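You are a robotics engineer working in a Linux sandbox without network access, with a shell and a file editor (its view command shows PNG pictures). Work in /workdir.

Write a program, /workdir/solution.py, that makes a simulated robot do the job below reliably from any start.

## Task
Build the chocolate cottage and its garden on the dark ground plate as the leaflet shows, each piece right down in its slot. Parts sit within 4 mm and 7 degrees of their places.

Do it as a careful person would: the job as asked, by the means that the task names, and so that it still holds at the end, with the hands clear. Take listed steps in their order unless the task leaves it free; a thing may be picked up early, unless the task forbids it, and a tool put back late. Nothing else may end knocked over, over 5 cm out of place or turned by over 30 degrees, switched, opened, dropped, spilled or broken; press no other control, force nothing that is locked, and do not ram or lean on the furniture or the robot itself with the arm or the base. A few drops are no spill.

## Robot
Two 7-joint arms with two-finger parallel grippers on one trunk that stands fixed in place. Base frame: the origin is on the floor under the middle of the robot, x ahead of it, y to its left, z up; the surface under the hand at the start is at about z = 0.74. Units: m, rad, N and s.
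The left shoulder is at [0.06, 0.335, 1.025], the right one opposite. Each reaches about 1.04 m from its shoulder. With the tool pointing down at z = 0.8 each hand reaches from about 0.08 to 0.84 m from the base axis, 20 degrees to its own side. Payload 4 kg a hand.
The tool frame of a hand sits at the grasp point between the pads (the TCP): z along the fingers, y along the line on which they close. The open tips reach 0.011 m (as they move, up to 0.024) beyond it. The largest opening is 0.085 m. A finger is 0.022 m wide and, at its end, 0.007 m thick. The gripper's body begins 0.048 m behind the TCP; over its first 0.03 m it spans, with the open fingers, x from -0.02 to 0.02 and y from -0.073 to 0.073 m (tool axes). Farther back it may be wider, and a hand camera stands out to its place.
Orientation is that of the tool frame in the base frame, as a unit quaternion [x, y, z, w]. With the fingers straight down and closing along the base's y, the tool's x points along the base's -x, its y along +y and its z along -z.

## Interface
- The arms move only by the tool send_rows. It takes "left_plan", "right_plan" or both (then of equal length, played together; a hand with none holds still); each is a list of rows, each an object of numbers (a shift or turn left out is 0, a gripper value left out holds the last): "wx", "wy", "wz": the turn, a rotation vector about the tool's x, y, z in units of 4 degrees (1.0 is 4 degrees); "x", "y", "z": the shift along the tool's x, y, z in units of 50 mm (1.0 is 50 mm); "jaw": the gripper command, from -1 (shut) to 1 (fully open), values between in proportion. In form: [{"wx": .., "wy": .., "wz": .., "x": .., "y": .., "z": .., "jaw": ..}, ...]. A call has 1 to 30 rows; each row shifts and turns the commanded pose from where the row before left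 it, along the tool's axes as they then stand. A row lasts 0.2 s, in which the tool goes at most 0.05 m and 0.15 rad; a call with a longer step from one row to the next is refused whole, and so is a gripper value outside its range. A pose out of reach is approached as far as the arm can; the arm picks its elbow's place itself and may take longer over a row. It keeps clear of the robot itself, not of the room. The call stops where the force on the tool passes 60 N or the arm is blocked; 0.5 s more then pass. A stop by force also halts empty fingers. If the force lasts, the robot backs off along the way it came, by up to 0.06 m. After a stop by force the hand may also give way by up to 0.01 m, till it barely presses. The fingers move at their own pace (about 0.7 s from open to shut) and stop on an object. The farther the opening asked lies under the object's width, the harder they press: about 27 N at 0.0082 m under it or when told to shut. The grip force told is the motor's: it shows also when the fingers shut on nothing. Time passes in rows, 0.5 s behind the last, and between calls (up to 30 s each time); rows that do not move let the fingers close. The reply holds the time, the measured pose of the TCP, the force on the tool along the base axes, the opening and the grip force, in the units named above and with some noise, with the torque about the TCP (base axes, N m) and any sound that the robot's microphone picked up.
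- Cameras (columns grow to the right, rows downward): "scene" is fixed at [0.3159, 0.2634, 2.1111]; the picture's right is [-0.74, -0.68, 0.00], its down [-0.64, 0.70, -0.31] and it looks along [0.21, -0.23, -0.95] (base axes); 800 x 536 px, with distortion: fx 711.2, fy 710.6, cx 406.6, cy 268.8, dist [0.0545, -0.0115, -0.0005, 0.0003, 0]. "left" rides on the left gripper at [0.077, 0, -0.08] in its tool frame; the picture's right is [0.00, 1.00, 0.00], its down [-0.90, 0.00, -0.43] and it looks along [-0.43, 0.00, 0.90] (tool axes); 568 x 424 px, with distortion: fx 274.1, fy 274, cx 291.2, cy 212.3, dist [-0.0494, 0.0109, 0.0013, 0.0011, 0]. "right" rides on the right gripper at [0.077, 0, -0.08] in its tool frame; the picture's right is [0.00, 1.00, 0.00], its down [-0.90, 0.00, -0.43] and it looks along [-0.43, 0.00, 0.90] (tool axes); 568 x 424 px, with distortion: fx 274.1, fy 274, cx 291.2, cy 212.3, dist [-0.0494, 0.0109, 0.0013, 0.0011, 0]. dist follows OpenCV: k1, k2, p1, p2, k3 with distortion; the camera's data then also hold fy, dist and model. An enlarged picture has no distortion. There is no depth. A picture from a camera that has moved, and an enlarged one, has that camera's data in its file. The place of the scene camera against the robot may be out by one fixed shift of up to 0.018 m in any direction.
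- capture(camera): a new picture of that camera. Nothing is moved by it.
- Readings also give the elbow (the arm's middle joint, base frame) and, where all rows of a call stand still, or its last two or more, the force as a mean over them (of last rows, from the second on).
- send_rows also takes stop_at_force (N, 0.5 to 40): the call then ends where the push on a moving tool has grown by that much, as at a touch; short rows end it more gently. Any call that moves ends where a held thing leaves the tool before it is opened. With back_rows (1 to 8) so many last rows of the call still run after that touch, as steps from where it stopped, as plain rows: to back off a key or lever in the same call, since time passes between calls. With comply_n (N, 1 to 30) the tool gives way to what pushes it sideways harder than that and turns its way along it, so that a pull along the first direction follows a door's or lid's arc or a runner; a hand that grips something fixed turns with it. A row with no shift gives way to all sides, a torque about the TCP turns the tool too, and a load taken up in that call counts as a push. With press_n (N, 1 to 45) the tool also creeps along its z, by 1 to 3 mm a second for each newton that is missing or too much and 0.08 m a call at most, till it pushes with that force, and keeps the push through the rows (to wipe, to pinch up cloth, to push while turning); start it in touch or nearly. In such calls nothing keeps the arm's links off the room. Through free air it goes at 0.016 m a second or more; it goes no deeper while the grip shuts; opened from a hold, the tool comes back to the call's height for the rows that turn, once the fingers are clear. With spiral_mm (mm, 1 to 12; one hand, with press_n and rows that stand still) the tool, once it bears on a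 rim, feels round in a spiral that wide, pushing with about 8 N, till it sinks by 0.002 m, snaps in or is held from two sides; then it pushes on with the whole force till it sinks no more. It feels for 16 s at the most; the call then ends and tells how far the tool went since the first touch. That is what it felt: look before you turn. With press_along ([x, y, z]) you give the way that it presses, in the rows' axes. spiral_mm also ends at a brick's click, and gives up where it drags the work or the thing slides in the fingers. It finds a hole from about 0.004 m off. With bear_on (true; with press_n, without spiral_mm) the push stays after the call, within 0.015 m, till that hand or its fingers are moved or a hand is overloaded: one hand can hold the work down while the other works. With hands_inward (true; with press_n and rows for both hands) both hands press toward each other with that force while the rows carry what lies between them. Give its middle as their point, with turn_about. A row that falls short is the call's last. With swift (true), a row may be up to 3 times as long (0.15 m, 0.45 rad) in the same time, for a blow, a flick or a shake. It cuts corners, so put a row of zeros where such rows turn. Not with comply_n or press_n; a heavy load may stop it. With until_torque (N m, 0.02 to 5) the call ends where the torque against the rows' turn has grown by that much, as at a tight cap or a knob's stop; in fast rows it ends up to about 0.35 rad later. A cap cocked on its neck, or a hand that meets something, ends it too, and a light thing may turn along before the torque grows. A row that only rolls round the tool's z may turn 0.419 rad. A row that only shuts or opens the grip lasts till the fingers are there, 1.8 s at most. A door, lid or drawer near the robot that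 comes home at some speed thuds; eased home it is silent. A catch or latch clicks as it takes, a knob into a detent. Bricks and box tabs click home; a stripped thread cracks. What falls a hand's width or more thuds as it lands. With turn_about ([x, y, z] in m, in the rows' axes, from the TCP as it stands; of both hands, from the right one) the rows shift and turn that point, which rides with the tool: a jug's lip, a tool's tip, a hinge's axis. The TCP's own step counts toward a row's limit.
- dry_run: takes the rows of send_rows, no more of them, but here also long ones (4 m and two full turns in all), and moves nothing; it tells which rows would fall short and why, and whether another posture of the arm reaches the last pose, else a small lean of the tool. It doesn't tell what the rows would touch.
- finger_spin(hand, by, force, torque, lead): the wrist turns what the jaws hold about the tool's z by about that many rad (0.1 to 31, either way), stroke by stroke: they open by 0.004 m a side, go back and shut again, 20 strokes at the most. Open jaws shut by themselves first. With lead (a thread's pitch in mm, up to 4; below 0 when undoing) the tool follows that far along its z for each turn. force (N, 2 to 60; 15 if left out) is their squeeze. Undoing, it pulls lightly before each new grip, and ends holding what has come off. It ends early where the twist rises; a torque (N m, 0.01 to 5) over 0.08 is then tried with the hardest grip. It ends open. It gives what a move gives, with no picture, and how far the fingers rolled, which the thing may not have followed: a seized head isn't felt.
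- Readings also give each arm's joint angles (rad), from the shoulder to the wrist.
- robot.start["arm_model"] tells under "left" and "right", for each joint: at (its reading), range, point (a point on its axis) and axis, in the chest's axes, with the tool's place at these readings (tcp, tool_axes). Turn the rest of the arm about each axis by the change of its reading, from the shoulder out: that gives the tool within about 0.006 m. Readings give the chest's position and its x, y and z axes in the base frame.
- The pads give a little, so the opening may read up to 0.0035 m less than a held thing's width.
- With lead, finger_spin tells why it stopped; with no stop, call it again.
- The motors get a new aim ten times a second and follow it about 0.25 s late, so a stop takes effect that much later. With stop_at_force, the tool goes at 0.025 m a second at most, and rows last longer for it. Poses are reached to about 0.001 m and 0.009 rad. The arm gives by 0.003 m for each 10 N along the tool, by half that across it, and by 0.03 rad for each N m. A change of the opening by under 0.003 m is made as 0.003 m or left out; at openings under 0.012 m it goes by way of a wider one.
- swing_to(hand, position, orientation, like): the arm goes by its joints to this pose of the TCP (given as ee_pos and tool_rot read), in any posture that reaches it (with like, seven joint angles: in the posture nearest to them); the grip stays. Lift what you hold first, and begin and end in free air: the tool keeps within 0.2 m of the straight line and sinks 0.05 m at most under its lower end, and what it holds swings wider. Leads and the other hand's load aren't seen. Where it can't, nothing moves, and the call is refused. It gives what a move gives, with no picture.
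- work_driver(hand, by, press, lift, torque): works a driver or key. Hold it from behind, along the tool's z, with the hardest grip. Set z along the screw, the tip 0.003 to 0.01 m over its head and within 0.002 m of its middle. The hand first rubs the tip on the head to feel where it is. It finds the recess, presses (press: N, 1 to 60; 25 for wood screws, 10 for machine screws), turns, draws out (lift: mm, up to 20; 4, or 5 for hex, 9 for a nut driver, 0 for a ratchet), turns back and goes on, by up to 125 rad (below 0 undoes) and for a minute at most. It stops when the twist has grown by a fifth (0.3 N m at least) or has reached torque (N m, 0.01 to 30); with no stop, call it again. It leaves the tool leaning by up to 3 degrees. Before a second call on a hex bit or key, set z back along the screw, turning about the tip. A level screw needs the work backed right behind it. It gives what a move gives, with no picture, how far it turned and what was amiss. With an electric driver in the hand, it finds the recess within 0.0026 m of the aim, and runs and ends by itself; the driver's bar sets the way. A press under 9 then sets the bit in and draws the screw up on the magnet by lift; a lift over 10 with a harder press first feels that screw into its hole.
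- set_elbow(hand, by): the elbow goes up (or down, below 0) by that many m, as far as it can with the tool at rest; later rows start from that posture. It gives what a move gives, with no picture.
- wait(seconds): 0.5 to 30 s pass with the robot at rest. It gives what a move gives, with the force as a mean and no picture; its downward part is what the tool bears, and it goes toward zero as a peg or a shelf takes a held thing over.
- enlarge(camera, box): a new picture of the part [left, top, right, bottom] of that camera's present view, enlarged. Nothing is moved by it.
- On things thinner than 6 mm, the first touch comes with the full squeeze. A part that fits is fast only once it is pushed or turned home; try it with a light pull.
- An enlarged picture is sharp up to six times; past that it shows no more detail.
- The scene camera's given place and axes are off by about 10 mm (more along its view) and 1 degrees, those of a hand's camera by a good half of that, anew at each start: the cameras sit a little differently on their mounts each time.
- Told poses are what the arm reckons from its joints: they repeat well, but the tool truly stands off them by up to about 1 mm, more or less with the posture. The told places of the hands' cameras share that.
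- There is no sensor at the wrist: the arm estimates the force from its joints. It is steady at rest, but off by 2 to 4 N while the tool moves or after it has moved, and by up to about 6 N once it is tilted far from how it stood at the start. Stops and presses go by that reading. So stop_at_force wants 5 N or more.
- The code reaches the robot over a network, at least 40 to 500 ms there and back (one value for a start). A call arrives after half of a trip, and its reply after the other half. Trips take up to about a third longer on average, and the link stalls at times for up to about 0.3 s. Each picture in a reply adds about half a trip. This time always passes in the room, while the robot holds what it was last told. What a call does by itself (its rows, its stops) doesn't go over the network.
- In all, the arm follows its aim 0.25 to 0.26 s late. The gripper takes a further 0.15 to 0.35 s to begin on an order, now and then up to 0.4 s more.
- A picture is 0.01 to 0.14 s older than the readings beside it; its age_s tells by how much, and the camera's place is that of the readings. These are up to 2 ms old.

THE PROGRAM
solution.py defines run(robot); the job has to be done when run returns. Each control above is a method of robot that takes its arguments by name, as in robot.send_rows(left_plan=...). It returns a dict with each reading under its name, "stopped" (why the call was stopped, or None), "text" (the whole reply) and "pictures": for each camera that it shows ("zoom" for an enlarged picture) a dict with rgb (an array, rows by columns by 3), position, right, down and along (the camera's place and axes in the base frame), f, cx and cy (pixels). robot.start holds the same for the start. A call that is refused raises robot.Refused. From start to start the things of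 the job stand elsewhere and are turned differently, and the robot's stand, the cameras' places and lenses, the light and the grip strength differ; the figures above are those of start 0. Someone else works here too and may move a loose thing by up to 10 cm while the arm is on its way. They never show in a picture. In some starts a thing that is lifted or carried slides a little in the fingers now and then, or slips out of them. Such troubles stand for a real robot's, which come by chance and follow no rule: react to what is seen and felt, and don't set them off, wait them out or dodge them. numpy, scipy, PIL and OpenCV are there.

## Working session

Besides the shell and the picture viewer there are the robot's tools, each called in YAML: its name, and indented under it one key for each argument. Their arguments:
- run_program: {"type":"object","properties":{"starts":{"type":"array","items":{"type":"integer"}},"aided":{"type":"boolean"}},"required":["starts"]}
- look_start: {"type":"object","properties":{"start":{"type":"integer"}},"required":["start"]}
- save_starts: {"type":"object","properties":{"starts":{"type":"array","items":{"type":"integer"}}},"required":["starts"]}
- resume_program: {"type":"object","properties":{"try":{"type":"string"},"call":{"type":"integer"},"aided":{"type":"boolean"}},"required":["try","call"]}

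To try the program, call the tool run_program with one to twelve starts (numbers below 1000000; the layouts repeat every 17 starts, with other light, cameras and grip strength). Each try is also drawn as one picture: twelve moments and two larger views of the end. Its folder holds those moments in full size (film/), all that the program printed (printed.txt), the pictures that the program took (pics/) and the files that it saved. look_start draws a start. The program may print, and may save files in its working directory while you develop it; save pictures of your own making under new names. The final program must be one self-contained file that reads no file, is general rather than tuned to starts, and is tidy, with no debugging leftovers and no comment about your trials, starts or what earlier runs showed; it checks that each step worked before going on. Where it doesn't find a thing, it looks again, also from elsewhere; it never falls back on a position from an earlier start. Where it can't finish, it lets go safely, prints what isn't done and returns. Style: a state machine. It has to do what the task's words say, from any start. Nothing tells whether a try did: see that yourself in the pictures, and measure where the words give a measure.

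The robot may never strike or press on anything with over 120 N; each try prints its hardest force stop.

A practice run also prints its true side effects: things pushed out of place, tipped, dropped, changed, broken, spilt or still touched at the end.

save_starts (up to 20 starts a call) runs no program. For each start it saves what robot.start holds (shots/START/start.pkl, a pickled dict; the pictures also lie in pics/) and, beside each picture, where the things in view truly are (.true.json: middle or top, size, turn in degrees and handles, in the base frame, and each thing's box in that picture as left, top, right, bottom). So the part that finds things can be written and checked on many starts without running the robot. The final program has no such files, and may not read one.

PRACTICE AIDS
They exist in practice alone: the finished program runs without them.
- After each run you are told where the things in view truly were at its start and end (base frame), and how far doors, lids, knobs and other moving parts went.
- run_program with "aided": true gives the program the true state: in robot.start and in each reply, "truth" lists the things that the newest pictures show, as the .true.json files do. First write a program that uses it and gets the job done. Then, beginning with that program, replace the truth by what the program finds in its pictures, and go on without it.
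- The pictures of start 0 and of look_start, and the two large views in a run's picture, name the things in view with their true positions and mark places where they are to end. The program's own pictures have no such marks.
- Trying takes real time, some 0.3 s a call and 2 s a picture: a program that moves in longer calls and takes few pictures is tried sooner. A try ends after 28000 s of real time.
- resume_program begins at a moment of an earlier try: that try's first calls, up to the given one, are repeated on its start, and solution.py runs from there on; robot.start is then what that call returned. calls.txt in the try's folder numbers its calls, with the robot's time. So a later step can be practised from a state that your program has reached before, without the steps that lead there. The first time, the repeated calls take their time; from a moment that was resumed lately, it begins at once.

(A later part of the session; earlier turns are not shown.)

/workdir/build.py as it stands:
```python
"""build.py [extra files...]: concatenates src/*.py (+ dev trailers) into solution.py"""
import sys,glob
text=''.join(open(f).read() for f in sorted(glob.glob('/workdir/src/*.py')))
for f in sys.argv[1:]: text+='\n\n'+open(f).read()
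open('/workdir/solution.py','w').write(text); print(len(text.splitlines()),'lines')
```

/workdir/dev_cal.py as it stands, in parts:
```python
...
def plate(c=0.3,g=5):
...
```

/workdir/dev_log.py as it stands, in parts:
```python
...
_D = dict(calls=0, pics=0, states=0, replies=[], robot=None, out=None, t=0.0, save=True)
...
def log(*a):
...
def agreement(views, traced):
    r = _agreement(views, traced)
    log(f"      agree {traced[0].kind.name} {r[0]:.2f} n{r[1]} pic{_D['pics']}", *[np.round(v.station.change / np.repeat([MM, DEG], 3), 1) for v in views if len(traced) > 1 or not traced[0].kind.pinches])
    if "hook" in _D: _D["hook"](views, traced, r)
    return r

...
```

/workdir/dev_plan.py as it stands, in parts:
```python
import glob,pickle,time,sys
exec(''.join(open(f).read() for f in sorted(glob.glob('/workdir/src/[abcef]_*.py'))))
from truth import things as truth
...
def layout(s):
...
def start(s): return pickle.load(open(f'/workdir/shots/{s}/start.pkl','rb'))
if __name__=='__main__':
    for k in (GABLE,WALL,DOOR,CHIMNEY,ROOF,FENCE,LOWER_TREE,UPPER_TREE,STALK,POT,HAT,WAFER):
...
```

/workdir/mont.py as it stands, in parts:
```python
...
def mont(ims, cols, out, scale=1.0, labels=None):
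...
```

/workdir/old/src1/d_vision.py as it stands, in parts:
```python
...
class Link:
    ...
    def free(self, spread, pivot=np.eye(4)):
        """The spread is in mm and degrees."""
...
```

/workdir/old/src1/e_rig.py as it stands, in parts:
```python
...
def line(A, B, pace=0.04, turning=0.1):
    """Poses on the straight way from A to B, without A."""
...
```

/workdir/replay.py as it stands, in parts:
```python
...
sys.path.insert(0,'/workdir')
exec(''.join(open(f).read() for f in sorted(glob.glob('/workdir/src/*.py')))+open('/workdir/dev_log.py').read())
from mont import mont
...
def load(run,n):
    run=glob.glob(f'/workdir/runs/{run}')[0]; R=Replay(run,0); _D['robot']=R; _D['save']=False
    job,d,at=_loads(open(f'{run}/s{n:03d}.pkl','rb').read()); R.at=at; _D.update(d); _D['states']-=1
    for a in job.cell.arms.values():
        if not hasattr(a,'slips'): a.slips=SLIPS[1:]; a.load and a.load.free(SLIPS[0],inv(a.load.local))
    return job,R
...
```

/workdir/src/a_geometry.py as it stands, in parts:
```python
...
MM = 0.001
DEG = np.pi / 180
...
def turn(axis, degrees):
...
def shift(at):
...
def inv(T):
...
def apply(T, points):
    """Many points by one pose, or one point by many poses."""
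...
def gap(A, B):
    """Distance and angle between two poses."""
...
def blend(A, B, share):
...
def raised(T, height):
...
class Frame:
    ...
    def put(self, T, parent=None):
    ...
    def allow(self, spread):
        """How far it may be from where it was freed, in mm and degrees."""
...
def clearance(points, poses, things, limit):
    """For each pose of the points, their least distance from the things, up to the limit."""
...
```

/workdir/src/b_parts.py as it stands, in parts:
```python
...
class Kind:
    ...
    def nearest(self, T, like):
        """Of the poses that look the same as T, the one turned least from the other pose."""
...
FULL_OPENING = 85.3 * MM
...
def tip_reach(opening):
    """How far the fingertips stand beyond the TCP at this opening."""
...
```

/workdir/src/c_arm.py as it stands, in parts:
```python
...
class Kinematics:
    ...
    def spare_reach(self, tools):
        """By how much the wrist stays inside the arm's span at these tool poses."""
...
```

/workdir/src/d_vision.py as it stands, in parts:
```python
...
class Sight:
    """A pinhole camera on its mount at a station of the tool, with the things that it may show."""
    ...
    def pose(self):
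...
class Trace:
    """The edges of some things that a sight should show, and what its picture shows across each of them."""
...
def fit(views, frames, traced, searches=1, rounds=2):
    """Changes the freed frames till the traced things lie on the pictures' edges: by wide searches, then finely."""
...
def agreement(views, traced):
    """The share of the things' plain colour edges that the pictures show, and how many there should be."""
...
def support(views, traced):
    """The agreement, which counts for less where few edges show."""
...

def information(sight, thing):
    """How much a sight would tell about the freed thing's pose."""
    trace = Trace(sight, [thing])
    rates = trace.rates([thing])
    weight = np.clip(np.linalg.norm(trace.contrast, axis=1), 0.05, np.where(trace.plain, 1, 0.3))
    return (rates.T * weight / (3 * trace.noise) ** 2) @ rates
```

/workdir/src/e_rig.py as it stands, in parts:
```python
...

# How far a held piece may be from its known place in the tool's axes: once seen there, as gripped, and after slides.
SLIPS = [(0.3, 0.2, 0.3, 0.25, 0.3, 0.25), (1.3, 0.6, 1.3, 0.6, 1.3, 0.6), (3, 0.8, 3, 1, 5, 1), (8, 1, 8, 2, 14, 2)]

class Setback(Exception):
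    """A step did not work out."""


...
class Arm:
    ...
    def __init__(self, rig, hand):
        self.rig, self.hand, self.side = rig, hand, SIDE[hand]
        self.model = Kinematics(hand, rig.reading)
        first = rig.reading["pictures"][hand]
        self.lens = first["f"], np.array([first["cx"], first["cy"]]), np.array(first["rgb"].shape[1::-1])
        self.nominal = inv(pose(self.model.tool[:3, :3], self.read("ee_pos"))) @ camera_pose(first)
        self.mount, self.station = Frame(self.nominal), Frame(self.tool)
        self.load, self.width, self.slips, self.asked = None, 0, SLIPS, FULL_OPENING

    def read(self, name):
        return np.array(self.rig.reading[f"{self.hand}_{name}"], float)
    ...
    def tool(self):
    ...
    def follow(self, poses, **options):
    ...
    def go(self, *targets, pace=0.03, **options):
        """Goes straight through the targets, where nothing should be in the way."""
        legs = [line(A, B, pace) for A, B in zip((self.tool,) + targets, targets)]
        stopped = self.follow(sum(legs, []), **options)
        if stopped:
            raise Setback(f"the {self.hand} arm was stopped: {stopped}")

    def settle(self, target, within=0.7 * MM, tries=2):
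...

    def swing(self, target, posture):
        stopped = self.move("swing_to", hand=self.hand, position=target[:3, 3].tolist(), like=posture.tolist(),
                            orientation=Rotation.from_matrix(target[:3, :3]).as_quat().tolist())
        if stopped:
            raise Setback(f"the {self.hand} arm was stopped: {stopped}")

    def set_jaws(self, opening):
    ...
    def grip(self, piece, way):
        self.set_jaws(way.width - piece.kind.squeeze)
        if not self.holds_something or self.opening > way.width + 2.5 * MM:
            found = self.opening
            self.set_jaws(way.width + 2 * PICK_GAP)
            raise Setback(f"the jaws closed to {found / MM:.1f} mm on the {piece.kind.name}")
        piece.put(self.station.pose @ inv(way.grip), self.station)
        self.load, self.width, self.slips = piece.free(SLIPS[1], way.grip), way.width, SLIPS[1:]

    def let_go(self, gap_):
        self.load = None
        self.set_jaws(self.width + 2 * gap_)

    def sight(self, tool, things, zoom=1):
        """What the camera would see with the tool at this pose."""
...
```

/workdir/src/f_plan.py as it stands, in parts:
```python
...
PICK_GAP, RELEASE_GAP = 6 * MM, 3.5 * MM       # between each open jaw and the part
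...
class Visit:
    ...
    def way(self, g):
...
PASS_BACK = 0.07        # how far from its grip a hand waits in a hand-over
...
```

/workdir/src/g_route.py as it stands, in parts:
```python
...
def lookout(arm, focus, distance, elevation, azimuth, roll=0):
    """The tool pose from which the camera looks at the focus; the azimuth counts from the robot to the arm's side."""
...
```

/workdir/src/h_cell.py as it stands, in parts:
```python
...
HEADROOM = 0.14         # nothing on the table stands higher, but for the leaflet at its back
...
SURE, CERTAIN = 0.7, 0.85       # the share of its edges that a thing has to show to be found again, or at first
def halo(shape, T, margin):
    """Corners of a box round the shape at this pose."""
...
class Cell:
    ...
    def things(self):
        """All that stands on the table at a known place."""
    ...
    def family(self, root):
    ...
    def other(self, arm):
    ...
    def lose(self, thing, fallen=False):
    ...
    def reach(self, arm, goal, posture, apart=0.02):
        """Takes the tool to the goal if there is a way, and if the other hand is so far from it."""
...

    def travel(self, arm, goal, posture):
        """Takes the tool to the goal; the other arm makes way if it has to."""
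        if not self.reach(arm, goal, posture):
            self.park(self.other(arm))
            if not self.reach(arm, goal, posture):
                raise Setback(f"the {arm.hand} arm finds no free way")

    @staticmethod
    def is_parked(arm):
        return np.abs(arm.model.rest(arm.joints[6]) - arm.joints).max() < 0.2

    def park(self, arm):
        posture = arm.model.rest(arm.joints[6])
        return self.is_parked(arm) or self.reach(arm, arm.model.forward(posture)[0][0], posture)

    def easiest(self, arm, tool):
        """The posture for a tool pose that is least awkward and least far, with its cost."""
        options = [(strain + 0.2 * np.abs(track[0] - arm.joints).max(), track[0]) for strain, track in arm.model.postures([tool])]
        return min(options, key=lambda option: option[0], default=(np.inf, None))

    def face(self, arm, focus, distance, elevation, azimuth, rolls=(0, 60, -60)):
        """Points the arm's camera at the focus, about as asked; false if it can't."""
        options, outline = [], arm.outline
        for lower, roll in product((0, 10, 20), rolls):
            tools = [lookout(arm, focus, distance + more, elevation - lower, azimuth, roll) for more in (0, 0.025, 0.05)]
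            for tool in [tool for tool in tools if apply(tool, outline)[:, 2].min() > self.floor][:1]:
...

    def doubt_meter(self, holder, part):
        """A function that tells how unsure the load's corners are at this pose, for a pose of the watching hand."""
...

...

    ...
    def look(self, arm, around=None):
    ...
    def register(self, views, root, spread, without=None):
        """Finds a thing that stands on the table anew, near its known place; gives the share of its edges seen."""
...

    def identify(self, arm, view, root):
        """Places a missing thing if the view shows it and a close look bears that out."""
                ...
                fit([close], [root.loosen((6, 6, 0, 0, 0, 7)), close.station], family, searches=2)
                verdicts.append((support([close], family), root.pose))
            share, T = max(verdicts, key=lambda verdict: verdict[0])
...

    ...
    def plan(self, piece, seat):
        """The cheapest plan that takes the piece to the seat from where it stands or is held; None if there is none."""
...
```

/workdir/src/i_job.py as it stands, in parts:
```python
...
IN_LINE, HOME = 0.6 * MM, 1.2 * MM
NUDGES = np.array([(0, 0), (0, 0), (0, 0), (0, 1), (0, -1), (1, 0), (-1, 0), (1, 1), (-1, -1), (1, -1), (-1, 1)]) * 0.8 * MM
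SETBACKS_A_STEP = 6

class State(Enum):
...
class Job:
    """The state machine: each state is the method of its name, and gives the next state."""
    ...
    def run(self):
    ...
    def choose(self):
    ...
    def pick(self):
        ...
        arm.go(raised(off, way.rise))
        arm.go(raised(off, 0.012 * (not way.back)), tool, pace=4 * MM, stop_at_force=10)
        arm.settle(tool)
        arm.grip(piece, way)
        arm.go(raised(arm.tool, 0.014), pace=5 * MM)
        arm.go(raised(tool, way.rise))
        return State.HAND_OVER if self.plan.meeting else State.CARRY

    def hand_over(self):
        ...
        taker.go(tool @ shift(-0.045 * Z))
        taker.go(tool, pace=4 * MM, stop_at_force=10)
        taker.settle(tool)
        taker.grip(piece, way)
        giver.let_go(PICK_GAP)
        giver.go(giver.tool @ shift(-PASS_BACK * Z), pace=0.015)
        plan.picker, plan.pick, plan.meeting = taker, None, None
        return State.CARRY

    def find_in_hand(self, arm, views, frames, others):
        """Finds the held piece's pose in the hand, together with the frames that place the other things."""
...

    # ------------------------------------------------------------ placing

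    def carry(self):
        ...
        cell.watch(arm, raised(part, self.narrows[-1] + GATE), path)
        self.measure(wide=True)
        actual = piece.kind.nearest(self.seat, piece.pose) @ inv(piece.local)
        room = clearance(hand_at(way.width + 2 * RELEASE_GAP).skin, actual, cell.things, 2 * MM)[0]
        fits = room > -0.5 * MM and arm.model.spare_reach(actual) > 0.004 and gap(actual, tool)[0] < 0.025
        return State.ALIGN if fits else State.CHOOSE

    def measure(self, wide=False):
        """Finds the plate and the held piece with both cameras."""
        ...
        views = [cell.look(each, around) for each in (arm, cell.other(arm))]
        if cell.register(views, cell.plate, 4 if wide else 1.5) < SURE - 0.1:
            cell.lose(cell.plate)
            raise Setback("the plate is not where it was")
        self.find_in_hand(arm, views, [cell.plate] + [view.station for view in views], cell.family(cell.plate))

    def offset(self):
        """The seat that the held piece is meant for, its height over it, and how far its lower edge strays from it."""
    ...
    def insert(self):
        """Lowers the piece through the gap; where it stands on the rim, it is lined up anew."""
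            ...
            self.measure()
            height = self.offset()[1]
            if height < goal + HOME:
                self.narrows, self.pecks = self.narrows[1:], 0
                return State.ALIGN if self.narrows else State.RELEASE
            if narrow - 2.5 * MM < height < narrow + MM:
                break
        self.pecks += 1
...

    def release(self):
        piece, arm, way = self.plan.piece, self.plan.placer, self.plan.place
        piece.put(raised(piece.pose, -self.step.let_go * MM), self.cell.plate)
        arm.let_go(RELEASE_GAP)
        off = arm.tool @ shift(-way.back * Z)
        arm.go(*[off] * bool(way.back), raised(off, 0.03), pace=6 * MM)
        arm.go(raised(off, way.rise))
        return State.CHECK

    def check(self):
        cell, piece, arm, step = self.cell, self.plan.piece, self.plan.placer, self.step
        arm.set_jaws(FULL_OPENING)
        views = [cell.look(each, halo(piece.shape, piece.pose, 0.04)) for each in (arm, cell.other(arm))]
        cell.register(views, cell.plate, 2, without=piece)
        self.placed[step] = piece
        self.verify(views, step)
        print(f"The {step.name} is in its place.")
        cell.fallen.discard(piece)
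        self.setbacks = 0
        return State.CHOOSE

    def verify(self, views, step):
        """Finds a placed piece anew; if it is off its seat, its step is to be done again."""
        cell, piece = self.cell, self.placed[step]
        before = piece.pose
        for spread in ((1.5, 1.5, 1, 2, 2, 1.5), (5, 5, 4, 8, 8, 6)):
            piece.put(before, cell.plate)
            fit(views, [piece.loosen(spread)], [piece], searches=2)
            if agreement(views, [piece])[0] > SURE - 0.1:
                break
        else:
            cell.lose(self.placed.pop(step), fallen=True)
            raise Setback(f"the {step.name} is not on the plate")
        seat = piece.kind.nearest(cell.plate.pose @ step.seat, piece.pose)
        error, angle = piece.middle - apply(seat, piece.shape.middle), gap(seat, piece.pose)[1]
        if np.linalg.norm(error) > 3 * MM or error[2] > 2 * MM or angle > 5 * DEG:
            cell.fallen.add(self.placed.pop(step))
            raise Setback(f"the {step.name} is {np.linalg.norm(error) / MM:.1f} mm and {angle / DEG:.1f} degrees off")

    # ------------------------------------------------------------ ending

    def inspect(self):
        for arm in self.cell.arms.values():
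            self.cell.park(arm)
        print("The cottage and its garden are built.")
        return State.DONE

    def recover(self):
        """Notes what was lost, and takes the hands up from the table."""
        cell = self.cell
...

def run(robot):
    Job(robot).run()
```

```bash
cd /workdir; cat > /tmp/t8.py <<'E'
import sys; A=sys.argv[1:]; sys.argv=['x']
exec(open('/workdir/replay.py').read().split("if __name__")[0])
job,R=load(A[0],int(A[1])); arm=job.plan.placer
for c,r in R.replies[R.at-4:R.at+7]:
    if c=='send_rows':
        h=arm.hand; T=pose(Rotation.from_quat(r[h+'_tool_rot']).as_matrix(),r[h+'_ee_pos'])
        print(r['text'].split('\n')[0][:400]); print('   ',T[:3,3]*1000,'spare',arm.model.spare_reach(T)*1000,r[h+'_joint angles'],T[:3,2],T[:3,0])
print(arm.model.limits)
E
python3 /tmp/t8.py 013_start0 24; python3 replay.py 013_start0 24 | tail -1
```

```text
time_s: 304.1
    [ 736.6 -111.6  885. ] spare 44.86999882047294 [0.468, 1.175, -0.792, 0.719, 1.161, 1.115, -0.99] [ 0.5  -0.05 -0.87] [ 0.86 -0.09  0.5 ]
time_s: 305.0
    [ 737.8 -112.   885.3] spare 45.84020937019972 [0.466, 1.171, -0.789, 0.726, 1.164, 1.105, -1.007] [ 0.5  -0.05 -0.86] [ 0.86 -0.08  0.51]
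time_s: 308.8
    [ 737.7 -115.2  876. ] spare 50.72556075608547 [0.461, 1.173, -0.775, 0.763, 1.173, 1.063, -1.037] [ 0.51 -0.07 -0.86] [ 0.85 -0.08  0.52]
time_s: 315.3
    [ 734.3 -121.2  838.9] spare 58.860464843847325 [0.466, 1.203, -0.731, 0.82, 1.199, 0.981, -1.107] [ 0.52 -0.08 -0.85] [ 0.85 -0.08  0.53]
time_s: 319.7
    [ 738.2 -117.   916.8] spare 40.86391902819031 [0.478, 1.141, -0.794, 0.688, 1.14, 1.136, -0.967] [ 0.51 -0.07 -0.86] [ 0.85 -0.08  0.52]
[[-3.05  3.05]
 [-2.2   2.2 ]
 [-3.05  3.05]
 [ 0.03  2.53]
 [-3.05  3.05]
 [-2.04  2.04]
 [-3.05  3.05]]
16 overlays
```

```bash
cd /workdir; ls runs/013_start0/pics | grep png | sed -n 53,60p; python3 - <<'E'
import glob,cv2,os
from mont import mont
f=[x for x in sorted(glob.glob('runs/013_start0/pics/*.png')) if not os.path.basename(x).startswith('000')]
mont([cv2.convertScaleAbs(cv2.imread(x),alpha=1.5) for x in f[49:55]],3,'v/m.png')
E
```

```text
178_zoom.png
179_zoom.png
181_zoom.png
182_zoom.png
184_zoom.png
185_zoom.png
189_zoom.png
190_zoom.png
```

View /workdir/v/m.png

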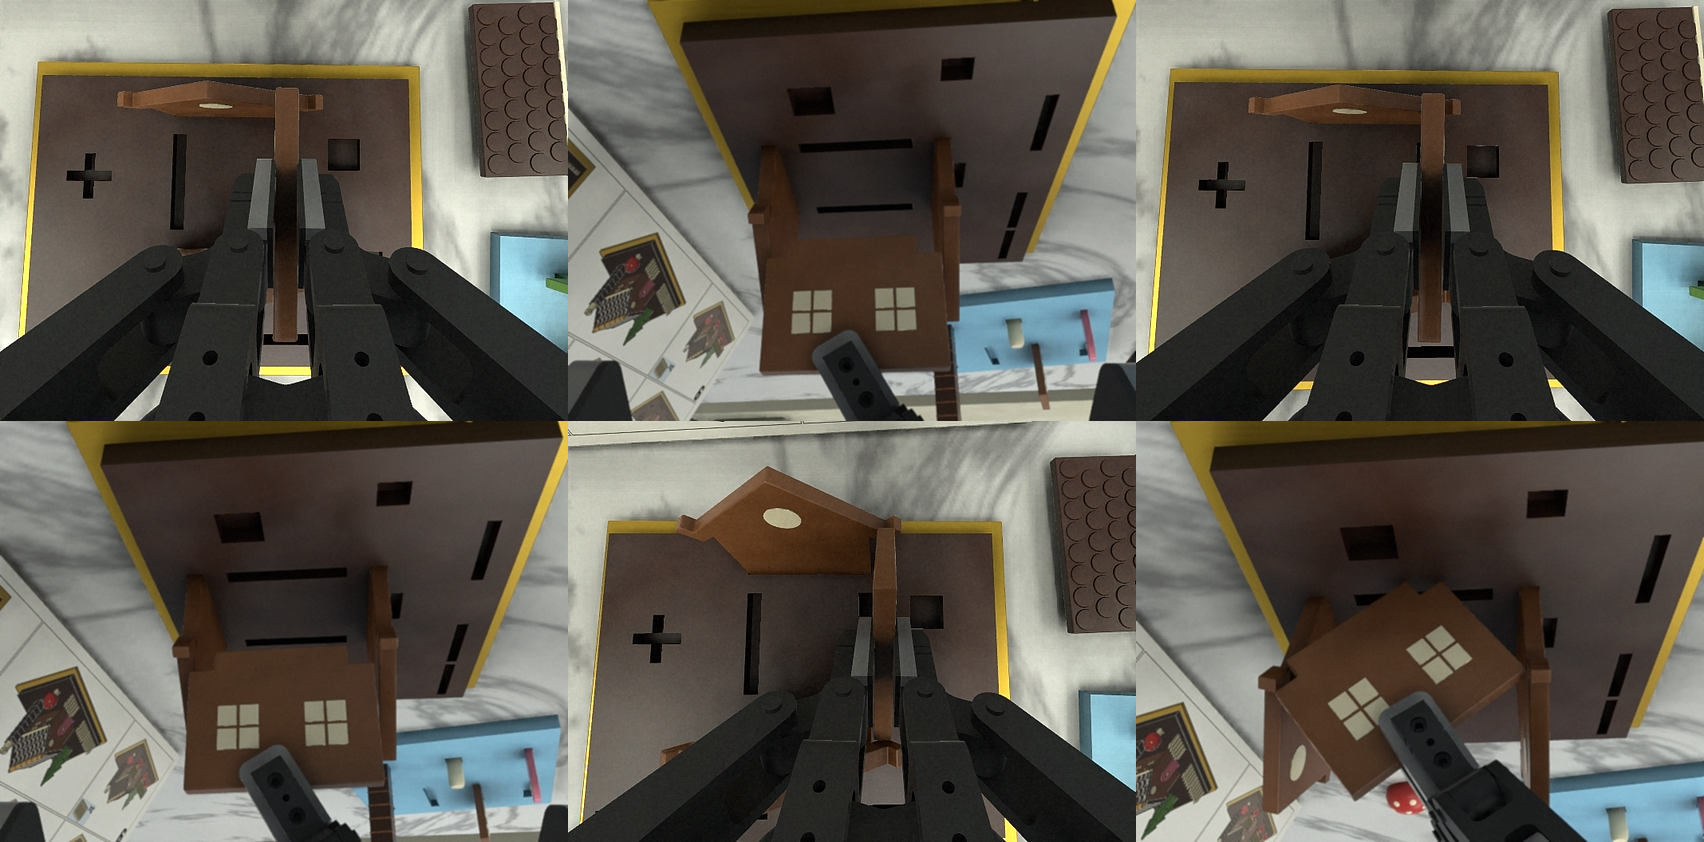

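```bash
cd /workdir; python3 crop.py 013_start1 49 2 | grep -E "agree|MEAS|=="; cp v/m.png v/m1.png; python3 replay.py 013_start3 63 | grep -v send
```

```text
== 49 CARRY [door] call 229 t 0 cpu 1
      agree ground plate 0.95 n499 pic81 [-0.2 -0.2 -0.6 -0.  -0.1 -0. ] [ 0.2 -0.4 -0.  -0.   0.   0. ]
      agree door 0.95 n74 pic81
    MEASURE h 130.7 stray 0.16 off [ -0.14  -0.01 130.65   0.23  -0.03  -0.09] inhand [-1.5  -0.1   0.98 -0.12  0.18  0.14] plate [705.81 -31.01 -64.5 ]
== 50 ALIGN [door] call 236 t 494 cpu 2
      agree ground plate 0.87 n766 pic83 [-0.5 -0.1 -0.8  0.1 -0.  -0. ] [ 0.1 -0.7 -0.1 -0.1  0.   0. ]
      agree door 0.50 n6 pic83
      agree door 0.83 n6 pic83
      agree door 1.00 n6 pic83
      agree door 1.00 n6 pic83
== 63 LOCATE [left roof] call 281 t 0 cpu 1
   282 swing l n0  [619.5 582.6 941.1] F [-0. -1. -0.] open 85.3 0.1 t 566  dq 0.03
      agree roof 0.33 n215 pic99
  SETBACK the roof is not where it was
ENDED Setback('the roof is not where it was')
1 overlays
```

View /workdir/v/m1.png

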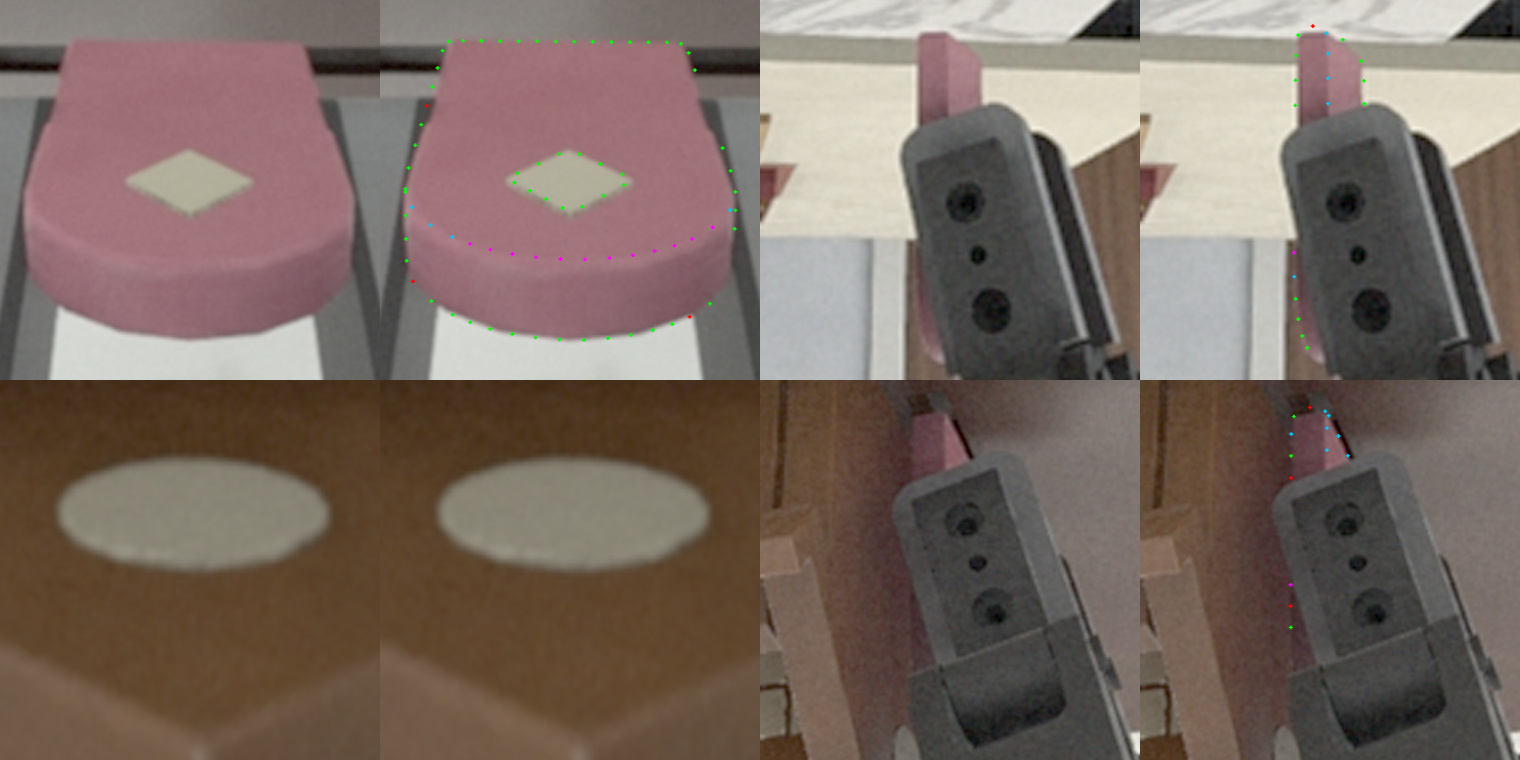

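View /workdir/v/o0.png

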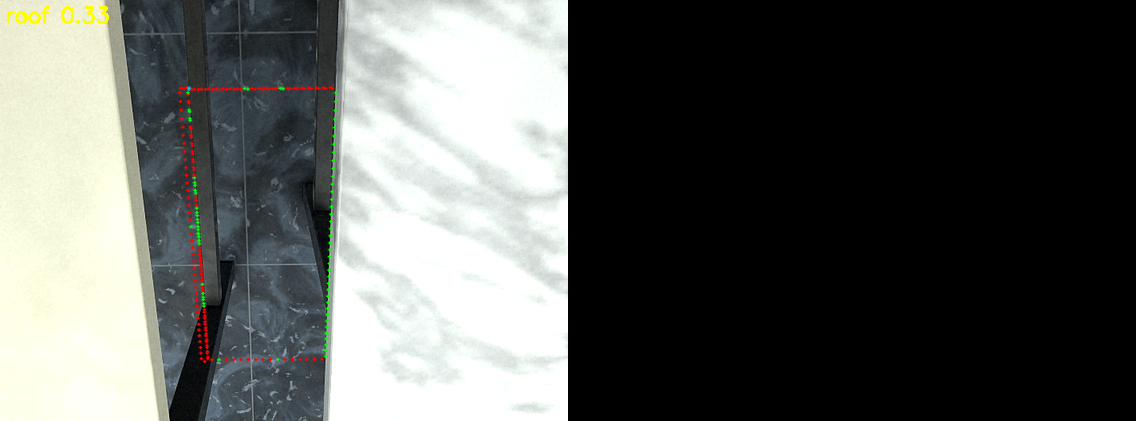

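```bash
cd /workdir; python3 replay.py 013_start3 66 | grep -v send | tail -22; grep -A8 "^== 1 " runs/013_start3/log.txt | head -3; grep -B12 "level" runs/013_start3/log.txt | head -13
```

```text
      agree roof 0.08 n196 pic101
      agree roof 0.07 n253 pic101
      agree roof 0.05 n220 pic101
   290 swing l n0  [ 399.3  399.9 1020.1] F [-0.  0. -1.] open 85.3 0.1 t 586  dq 0.08
   291 swing r n0  [552.4 410.6 928.8] F [ 1. -1. -2.] open 85.3 0.0 t 593  dq 0.05
   294 swing r n0  [ 400.2 -400.1 1020.2] F [ 0.  1. -3.] open 85.3 0.2 t 601  dq 0.01
   295 swing l n0  [604.3 362.5 977.1] F [-1.  0.  1.] open 85.3 0.0 t 613  dq 0.03
      agree roof 0.88 n41 pic104
      agree roof 0.49 n80 pic104
      agree roof 0.72 n54 pic104
      agree roof 0.86 n42 pic104
      agree roof 0.48 n81 pic104
      agree roof 0.44 n89 pic104
    ground plate [733.4 -50.1 748.2] yaw -78.8 tilt 0.0
    house rack [616.  260.7 745.7] yaw -86.0 tilt 0.0
    garden rack [ 607.5 -320.2  745.7] yaw -80.9 tilt 0.0
    roof [680.4 602.6 748.5] yaw 89.9 tilt 0.0
    wafer roll [ 691.9 -505.7  745.2] yaw 108.5 tilt 90.0
    toadstool hat [779.6 229.9 749.3] yaw 2.5 tilt 0.0
    chimney top [759.2 160.6 748.8] yaw 0.3 tilt 0.0
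    level 0.739713114926169 [-4.77 -0.19  0.66 -0.35 -0.18  0.2 ] [-0.4  -3.05 -1.59  0.36  0.01 -0.45]
12 overlays
== 1 SURVEY [back gable] call 0 t 0 cpu 0
   1 swing l n0  [624.7  59.  978.2] F [-1.  0.  0.] open 85.3 0.0 t 2  dq 0.01
      agree ground plate 0.31 n215 pic2 [-2.2  2.  -7.5 -0.2 -0.2 -0. ]
      agree roof 1.00 n216 pic18
      agree roof 0.60 n182 pic18
      agree roof 1.00 n216 pic18
      agree wafer roll 1.00 n90 pic19
    ground plate [733.7 -50.2 748.2] yaw -79.0 tilt 0.0
    house rack [615.5 262.6 745.7] yaw -85.8 tilt 0.0
    garden rack [ 607.5 -320.2  745.7] yaw -80.9 tilt 0.0
    roof [680.  602.9 748.5] yaw 89.9 tilt 0.0
    roof [ 791.1 -382.8  748.5] yaw -92.4 tilt 0.0
    wafer roll [ 691.9 -505.7  745.2] yaw 108.5 tilt 90.0
    toadstool hat [779.6 229.9 749.3] yaw 2.5 tilt 0.0
    chimney top [759.2 160.6 748.8] yaw 0.3 tilt 0.0
    level 0.739713114926169 [-4.77 -0.19  0.66 -0.35 -0.18  0.2 ] [-0.4  -3.05 -1.59  0.36  0.01 -0.45]
```

View /workdir/v/o1.png

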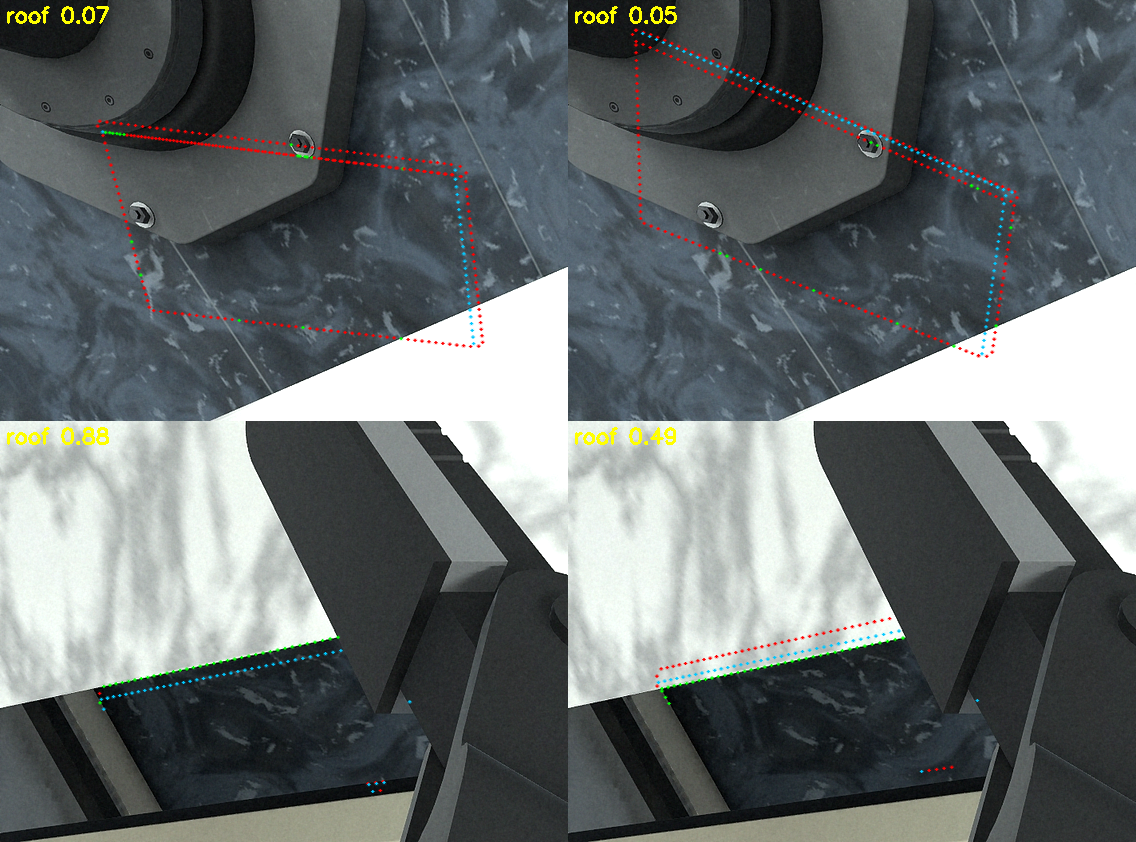

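```bash
cd /workdir; python3 - <<'E'
def sub(p,*pairs):
    s=open(p).read()
    for a,b in pairs:
        assert a in s,(p,a)
        s=s.replace(a,b)
    open(p,'w').write(s)
def between(p,a,b,new):
    s=open(p).read(); i=s.index(a); j=s.index(b,i); open(p,'w').write(s[:i]+new+s[j:])
open('/workdir/ed.py','w').write('''def sub(p,*pairs):
    p='/workdir/src/'+p; s=open(p).read()
    for a,b in pairs:
        assert s.count(a)>=1,(p,a)
        s=s.replace(a,b)
    open(p,'w').write(s)
def between(p,a,b,new):
    p='/workdir/src/'+p; s=open(p).read(); i=s.index(a); j=s.index(b,i) if b else len(s); open(p,'w').write(s[:i]+new+s[j:])
''')
E
python3 - <<'E'
import sys; sys.path.insert(0,'/workdir')
from ed import *
sub('d_vision.py',('''def information(sight''','''def refind(views, thing, doubts):
    """Fits a freed thing under ever wider doubts (price, spread, turn about y); gives the price of the one borne out."""
    verdicts = []
    for price, spread, degrees in doubts:
        if not verdicts or max(verdicts)[0] < 0.93 - price:
            thing.change = np.r_[0, 0, 0, Y * degrees * DEG]
            fit(views, [thing.allow(spread)], [thing], searches=1 + (price > 0.1))
            share = support(views, [thing])
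            if not verdicts or share > 0.5 + price:
                verdicts.append((share - price, price, spread, tuple(thing.change)))
    _, price, spread, change = max(verdicts)
    thing.allow(spread).change = np.array(change)
    return price


def exposure(sight, things):
    """The share of the things' edges that nothing else hides."""
    bare = Sight(sight.f, sight.centre, sight.size, sight.station, sight.mount, [])
    return len(Trace(sight, things).points) / max(len(Trace(bare, things).points), 1)


def information(sight'''))
between('e_rig.py','# How far a held','\n\nclass Setback','''# Doubts about a held piece's known place, in the tool's axes: once it was seen there, as gripped, and after slides.
SLIPS = [(0, (0.3, 0.2, 0.3, 0.25, 0.3, 0.25), 0), (0.07, (1.3, 0.6, 1.3, 0.6, 1.3, 0.6), 0), (0.14, (3, 0.8, 3, 1, 5, 1), 0),
         *((0.21, (8, 1, 8, 2, 14, 2), degrees) for degrees in (0, 25, -25, 50, -50))]
''')
sub('e_rig.py',("piece.free(SLIPS[1], way.grip), way.width","piece.free(np.zeros(6), way.grip), way.width"),
("        self.load, self.width, self.slips, self.asked = None, 0, SLIPS, FULL_OPENING\n","""        self.load, self.width, self.slips, self.asked = None, 0, SLIPS, FULL_OPENING
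        self.way_out = None
"""),
('''    def swing(self, target''','''    def withdraw(self):
        """Leaves a narrow place by its way out: an empty hand steps back by so much, then it rises to such a height."""
        if self.way_out:
            back, top = self.way_out
            self.way_out = 0, top
            off = self.tool @ shift(-Z * (0 if self.load else back))
            rise = max(top - off[2, 3], 0)
            self.go(off, raised(off, min(rise, 0.02)), pace=6 * MM)
            if rise > 0.02:
                self.go(raised(off, rise))
            self.way_out = None

    def swing(self, target'''),
("        legs = [line(A, B, pace) for A, B in zip((self.tool,) + targets, targets)]","        legs = [line(A, B, pace) for A, B in zip((self.tool,) + targets, targets) if not np.allclose(A, B)]"))
sub('h_cell.py',("                verdicts.append((support([close], family), root.pose))","                verdicts.append((support([close], family) * (exposure(close, family) > 0.65), root.pose))"))
sub('i_job.py',
('''        arm.go(raised(off, 0.012 * (not way.back)), tool, pace=4 * MM, stop_at_force=10)
        arm.settle(tool)
        arm.grip(piece, way)
        arm.go(raised(arm.tool, 0.014), pace=5 * MM)
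        arm.go(raised(tool, way.rise))
''','''        arm.way_out = way.back, tool[2, 3] + way.rise
        arm.go(raised(off, 0.012 * (not way.back)), tool, pace=4 * MM, stop_at_force=10)
        arm.settle(tool)
        arm.grip(piece, way)
        arm.withdraw()
'''),
('''        taker.go(tool, pace=4 * MM, stop_at_force=10)
        taker.settle(tool)
        taker.grip(piece, way)
        giver.let_go(PICK_GAP)
        giver.go(giver.tool @ shift(-PASS_BACK * Z), pace=0.015)
''','''        taker.way_out = PASS_BACK, 0
        taker.go(tool, pace=4 * MM, stop_at_force=10)
        taker.settle(tool)
        taker.grip(piece, way)
        taker.way_out, giver.way_out = None, taker.way_out
        giver.let_go(PICK_GAP)
        giver.withdraw()
'''),
('''        self.measure(wide=True)
''','''        arm.way_out = way.back, arm.tool[2, 3]
        self.measure(wide=True)
'''),
('''        return State.ALIGN if fits else State.CHOOSE
''','''        if not fits:
            raise Setback(f"the {piece.kind.name} sits too far off in the hand")
        return State.ALIGN
'''),
('''            height = self.offset()[1]
            if height < goal + HOME:''','''            _, height, stray = self.offset()
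            if height < goal + HOME:'''),
('''            if narrow - 2.5 * MM < height < narrow + MM:
                break''','''            if height > narrow - 2.5 * MM or stray > 1.5 * MM * self.step.leeway:
                break'''),
('''        off = arm.tool @ shift(-way.back * Z)
        arm.go(*[off] * bool(way.back), raised(off, 0.03), pace=6 * MM)
        arm.go(raised(off, way.rise))
        return State.CHECK''','''        self.placed[self.step] = piece
        arm.withdraw()
        return State.CHECK'''),
("        piece, arm, way = self.plan.piece, self.plan.placer, self.plan.place\n        piece.put(raised","        piece, arm = self.plan.piece, self.plan.placer\n        piece.put(raised"),
("SETBACKS_A_STEP = 6","""SETBACKS_A_STEP = 10

# Doubts about the place of a piece that was set in its seat, in the piece's axes.
MISFITS = [(0, (0.6, 0.6, 0.4, 0.4, 0.4, 1), 0), (0.1, (2, 2, 2, 2, 2, 3), 0), (0.17, (4, 4, 6, 10, 6, 6), 0)]"""))
between('i_job.py','    def find_in_hand','    # ------------------------------------------------------------ placing','''    @staticmethod
    def find_in_hand(arm, views, frames, others):
        """Finds the held piece's pose in the hand, together with the frames that place the other things."""
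        piece = arm.load
        slid = refind(views, piece, arm.slips) > arm.slips[0][0]
        fit(views, frames + [piece], others + [piece], searches=0)
        share, count = agreement(views, [piece])
        if share < 0.25 and count > 20:
            raise Setback(f"the {piece.kind.name} is not seen in the hand")
        seen = share > 0.75 and count > 20
        if seen or slid:
            arm.slips = SLIPS[not seen:]
            piece.free(np.zeros(6), inv(piece.local))

''')
between('i_job.py','    def check(self)','\n\ndef run(robot)','''    def check(self):
        """Makes sure of the piece just placed, and of the earlier ones that show beside it."""
        cell, piece, arm = self.cell, self.plan.piece, self.plan.placer
        step = list(self.placed)[-1]
        arm.set_jaws(FULL_OPENING)
        views = [cell.look(each, halo(piece.shape, piece.pose, 0.04)) for each in (arm, cell.other(arm))]
        cell.register(views, cell.plate, 2, without=piece)
        self.verify(views, step)
        print(f"The {step.name} is in its place.")
        cell.fallen.discard(piece)
        self.setbacks = 0
        for earlier, thing in list(self.placed.items())[:-1]:
            share, count = agreement(views, [thing])
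            if share < 0.5 and count > 40:
                self.verify(views, earlier)
        return State.CHOOSE

    def verify(self, views, step):
        """Finds a placed piece anew, in doubt also from elsewhere; if it is off its seat, its step is to be done again."""
        cell, piece, views = self.cell, self.placed[step], list(views)
        seat = piece.kind.nearest(cell.plate.pose @ step.seat, piece.pose)
        for arm in [None, *cell.arms.values()]:
            piece.put(seat, cell.plate)
            views += cell.close_look(arm, piece) if arm else []
            refind(views, piece.free(np.zeros(6)), MISFITS)
            error, angle = piece.middle - apply(seat, piece.shape.middle), gap(seat, piece.pose)[1]
            share, count = agreement(views, [piece])
            seen, seated = share > 0.5, np.linalg.norm(error) < 3 * MM and error[2] < 2 * MM and angle < 5 * DEG
            if seated and (seen and count > 15 or arm is cell.arms["right"] and (share > 0.35 or count <= 15)):
                piece.put(blend(seat, piece.pose, 0.6), cell.plate)
                return
        cell.fallen.add(self.placed.pop(step))
        if not seen:
            cell.lose(piece)
            raise Setback(f"the {step.name} is not seen in its place")
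        raise Setback(f"the {step.name} is {np.linalg.norm(error) / MM:.1f} mm and {angle / DEG:.1f} degrees off")

    # ------------------------------------------------------------ ending

    def inspect(self):
        """Looks the finished work over from four sides, and takes the hands away."""
        cell, views = self.cell, []
        for arm in cell.arms.values():
            for azimuth in (5, 80):
                if cell.face(arm, cell.plate.middle + 0.04 * Z, 0.28, 38, azimuth):
                    views.append(cell.look(arm, np.vstack([thing.corners for thing in cell.family(cell.plate)])))
            cell.park(arm)
        cell.find_plate(views, 4)
        for step in self.steps:
            self.verify(views, step)
        for arm in cell.arms.values():
            cell.park(arm)
        print("The cottage and its garden are built.")
        return State.DONE

    def recover(self):
        """Notes what was lost, and takes the hands out of narrow places."""
        for arm in self.cell.arms.values():
            if arm.load and not arm.holds_something:
                self.cell.lose(arm.load, fallen=True)
                arm.load = None
        for arm in self.cell.arms.values():
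            arm.withdraw()
        return State.CHOOSE

    def give_up(self):
        """Lays down what the hands hold, and takes them away."""
        for arm in self.cell.arms.values():
            try:
                arm.withdraw()
                if arm.load and arm.holds_something:
                    self.cell.lay_down(arm)
                self.cell.park(arm)
            except Setback as setback:
                print(f"The {arm.hand} hand stays where it is: {setback}")
        print("Not done: " + (", ".join(step.name for step in self.todo) or "the last look at the finished work"))
        return State.DONE
''')
sub('i_job.py',('''        if cell.register(views, cell.plate, 4 if wide else 1.5) < SURE - 0.1:
            cell.lose(cell.plate)
            raise Setback("the plate is not where it was")
''','''        cell.find_plate(views, 4 if wide else 1.5)
'''))
sub('h_cell.py',('''    def identify(self''','''    def find_plate(self, views, spread):
        if not views or self.register(views, self.plate, spread) < SURE - 0.1:
            self.lose(self.plate)
            raise Setback("the plate is not where it was")

    def close_look(self, arm, piece):
        """A view of the piece, if one can be had, from the side on which this hand's camera sees most of it."""
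        def shown(angles):
            return Trace(arm.sight(lookout(arm, piece.middle, 0.25, *angles), self.things, 2), [piece]).plain.sum()

        for angles in sorted(product((40, 65), (-30, 10, 50, 90)), key=shown, reverse=True)[:4]:
            if self.face(arm, piece.middle, 0.25, *angles):
                view = self.look(arm, halo(piece.shape, piece.pose, 0.04))
                if piece.parent is not None:
                    self.register([view], piece.parent, 0.5, without=piece)
                return [view]
        return []

    def identify(self'''),
('''    def doubt_meter''','''    def lay_down(self, arm):
        """Lowers the load onto a free part of the table, and lets it go."""
        points = arm.outline
        lowest = apply(arm.tool, points)[:, 2].min() - arm.tool[2, 3]
        spots = [pose(arm.tool[:3, :3], (x, y, self.level - lowest))
                 for x, y in product(np.arange(0.52, 0.8, 0.03), np.arange(-0.45, 0.46, 0.03))]
        for spot in sorted(spots, key=lambda spot: gap(spot, arm.tool)[0]):
            above = raised(spot, HEADROOM)
            if clearance(points, line(above, spot), self.things, 0.02).min() > 0.015:
                posture = self.easiest(arm, above)[1]
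                if posture is not None and arm.model.spare_reach(spot) > 0.02 and self.reach(arm, above, posture):
                    arm.way_out = 0, above[2, 3]
                    arm.follow(line(above, raised(spot, -3 * MM), 4 * MM), stop_at_force=6)
                    arm.load.put(arm.load.pose)
                    arm.let_go(PICK_GAP)
                    return arm.withdraw()
        raise Setback("there is no room to lay the piece down")

    def doubt_meter'''))
E
python3 - <<'E'
s=open('/workdir/dev_log.py').read()
s=s.replace('''    log(f"      agree {traced''','''    if not (_D.get("quiet") and r[0] > 0.7): log(f"      agree {traced''')
open('/workdir/dev_log.py','w').write(s)
s=open('/workdir/replay.py').read()
s=s.replace("        if not hasattr(a,'slips'): a.slips=SLIPS[1:]; a.load and a.load.free(SLIPS[0],inv(a.load.local))","        if not hasattr(a,'way_out'): a.way_out=None; a.slips=SLIPS[-len(a.slips)-4:]")
open('/workdir/replay.py','w').write(s)
E
python3 replay.py 013_start0 24 1 | grep -vE "send|plate 0"; python3 replay.py 013_start0 27 1 | grep -vE "send|plate 0";  python3 replay.py 013_start1 49 2 | grep -vE "send|plate 0"
```

```text
== 24 INSERT [right wall] call 151 t 0 cpu 1
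      agree side wall 0.86 n111 pic53
      agree side wall 0.85 n110 pic53
      agree side wall 0.83 n112 pic53
    MEASURE h 55.5 stray 4.99 off [-1.97  4.4  55.47  0.73  1.12 -0.36] inhand [ 0.69 -0.48  0.12  0.15 -0.16  0.09] plate [721.52 -71.72 -95.34]
8 overlays
== 27 CARRY [right wall] call 158 t 0 cpu 1
      agree side wall 0.28 n132 pic57
      agree side wall 0.35 n138 pic57
      agree side wall 0.35 n142 pic57
      agree side wall 0.31 n150 pic57
      agree side wall 0.54 n155 pic57
      agree side wall 0.32 n139 pic57
      agree side wall 0.54 n155 pic57
      agree side wall 0.27 n139 pic57
      agree side wall 0.31 n132 pic57
    MEASURE h 115.4 stray 1.73 off [  1.34   0.97 115.4    0.11   0.13   0.11] inhand [-0.08  0.08 -0.06 -0.02 -0.04 -0.03] plate [721.87 -71.75 -95.26]
20 overlays
== 49 CARRY [door] call 229 t 0 cpu 1
   230 swing r n0  [ 400.  -399.7 1019.9] F [0. 1. 2.] open 85.3 0.1 t 484  dq 0.07
   232 swing l n0  [665.  -55.4 919.1] F [-0.  1. -1.] open 25.5 39.1 t 490  dq 0.07
   234 swing r n0  [ 699.1 -197.7  909.8] F [-2.  0.  2.] open 85.3 0.1 t 494  dq 0.02
      agree door 0.95 n74 pic81
      agree door 0.95 n74 pic81
    MEASURE h 130.7 stray 0.16 off [ -0.14  -0.01 130.65   0.23  -0.03  -0.09] inhand [-1.5  -0.1   0.98 -0.12  0.18  0.14] plate [705.81 -31.01 -64.5 ]
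== 50 ALIGN [door] call 236 t 494 cpu 2
      agree door 0.50 n6 pic83
      agree door 0.83 n6 pic83
      agree door 1.00 n6 pic83
      agree door 1.00 n6 pic83
      agree door 1.00 n6 pic83
      agree door 0.50 n10 pic83
      agree door 0.33 n6 pic83
      agree door 0.33 n6 pic83
      agree door 0.50 n6 pic83
    MEASURE h 11.4 stray 0.69 off [ 0.19 -0.61 11.45  0.27 -0.06 -0.16] inhand [-1.5  -0.11  0.96 -0.12  0.18  0.14] plate [705.86 -31.09 -64.47]
26 overlays
```

```bash
cd /workdir; python3 - <<'E'
from ed import *
between('d_vision.py','def refind','def exposure','''def refind(views, thing, doubts):
    """Fits a freed thing under ever wider doubts (price, spread, turn about y); gives the price of the one borne out."""
    verdicts, base = [], thing.base
    for price, spread, degrees in doubts:
        if not verdicts or max(verdict[0] for verdict in verdicts) < 0.93 - price:
            thing.base, thing.change = base @ thing.pivot @ turn(Y, degrees) @ inv(thing.pivot), np.zeros(6)
            fit(views, [thing.allow(spread)], [thing], searches=1 + (price > 0.1) + (price > 0.2))
            share = support(views, [thing])
            if not verdicts or share > 0.5 + price:
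                verdicts.append((share - price, price, thing.base, thing.change, thing.spread))
    _, price, thing.base, thing.change, thing.spread = max(verdicts, key=lambda verdict: verdict[0])
    return price


''')
sub('e_rig.py',("piece.free(np.zeros(6), way.grip), way.width, SLIPS[1:]\n","piece, way.width, SLIPS[1:]\n        self.note_grip()\n"),
('''    def let_go(self''','''    def note_grip(self):
        """Takes the load's present place as the one from which it may slide, and turn about the pads."""
        self.load.free(np.zeros(6), inv(self.load.local) @ shift(Z * (tip_reach(self.width) - 8 * MM)))

    def let_go(self'''))
sub('i_job.py',("            piece.free(np.zeros(6), inv(piece.local))\n","            arm.note_grip()\n"))
E
python3 replay.py 013_start0 27 1 | grep -vE "send|plate 0"
```

```text
== 27 CARRY [right wall] call 158 t 0 cpu 1
      agree side wall 0.28 n132 pic57
      agree side wall 0.35 n138 pic57
      agree side wall 0.35 n142 pic57
      agree side wall 0.61 n147 pic57
      agree side wall 0.94 n150 pic57
      agree side wall 0.91 n152 pic57
    MEASURE h 119.2 stray 35.72 off [-29.87   0.83 125.77   0.04  36.81   0.06] inhand [-13.12  -0.02  -0.47  -0.07  36.68   0.17] plate [721.81 -71.69 -95.24]
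  SETBACK the side wall sits too far off in the hand
ENDED Setback('the side wall sits too far off in the hand')
14 overlays
```

```bash
cd /workdir; cat > dev_plan2.py <<'E'
"""dev_plan2.py layouts...: plans every step offline"""
import glob,pickle,time,sys
src=open('/workdir/dev_plan.py').read().split("if __name__")[0].replace('[abcef]_*','*'); exec(src)
def fresh(s):
    class Rb: start=globals()['start'](s)
    job=Job(Rb); cell=job.cell; W=[t for t in layout(s) if t.parent is None]
    for r in list(cell.missing):
        t=[w for w in W if w.kind is r.kind][0]; W.remove(t); r.put(t.pose); cell.missing.remove(r)
    return job
def d(w): return "-" if w is None else "w%.0f t%.0f b%.0f"%(w.width/MM,np.degrees(np.arccos(-(w.part@w.grip)[2,2])),w.back/MM)
if __name__=='__main__':
  for s in map(int,sys.argv[1:]):
    job=fresh(s); cell=job.cell; out=[]
    while job.todo:
        st=job.step; t=time.process_time()
        try:
            job.choose(); p=job.plan; piece=p.piece
            out.append(f"{st.name[:9]}:{p.cost:.1f}{p.picker.hand[0]}{p.placer.hand[0] if p.meeting else ''}"+(f'({time.process_time()-t:.0f}s)' if time.process_time()-t>10 else ''))
        except Setback as e:
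            out.append(f'{st.name}:NONE'); piece=[x for x in cell.things if x.kind is st.kind and x not in job.placed.values()][0]
        piece.put(cell.plate.pose@st.seat,cell.plate); job.placed[st]=piece
    print(s,' '.join(out),flush=True)
E
OMP_NUM_THREADS=1 nohup python3 dev_plan2.py $(seq 0 16) > /tmp/plan.txt 2>&1 &
cat > /tmp/stop.py <<'E'
STOP_AT = lambda job: job.setbacks>3
E
python3 build.py dev_log.py /tmp/stop.py
```

```text
2170 lines
```

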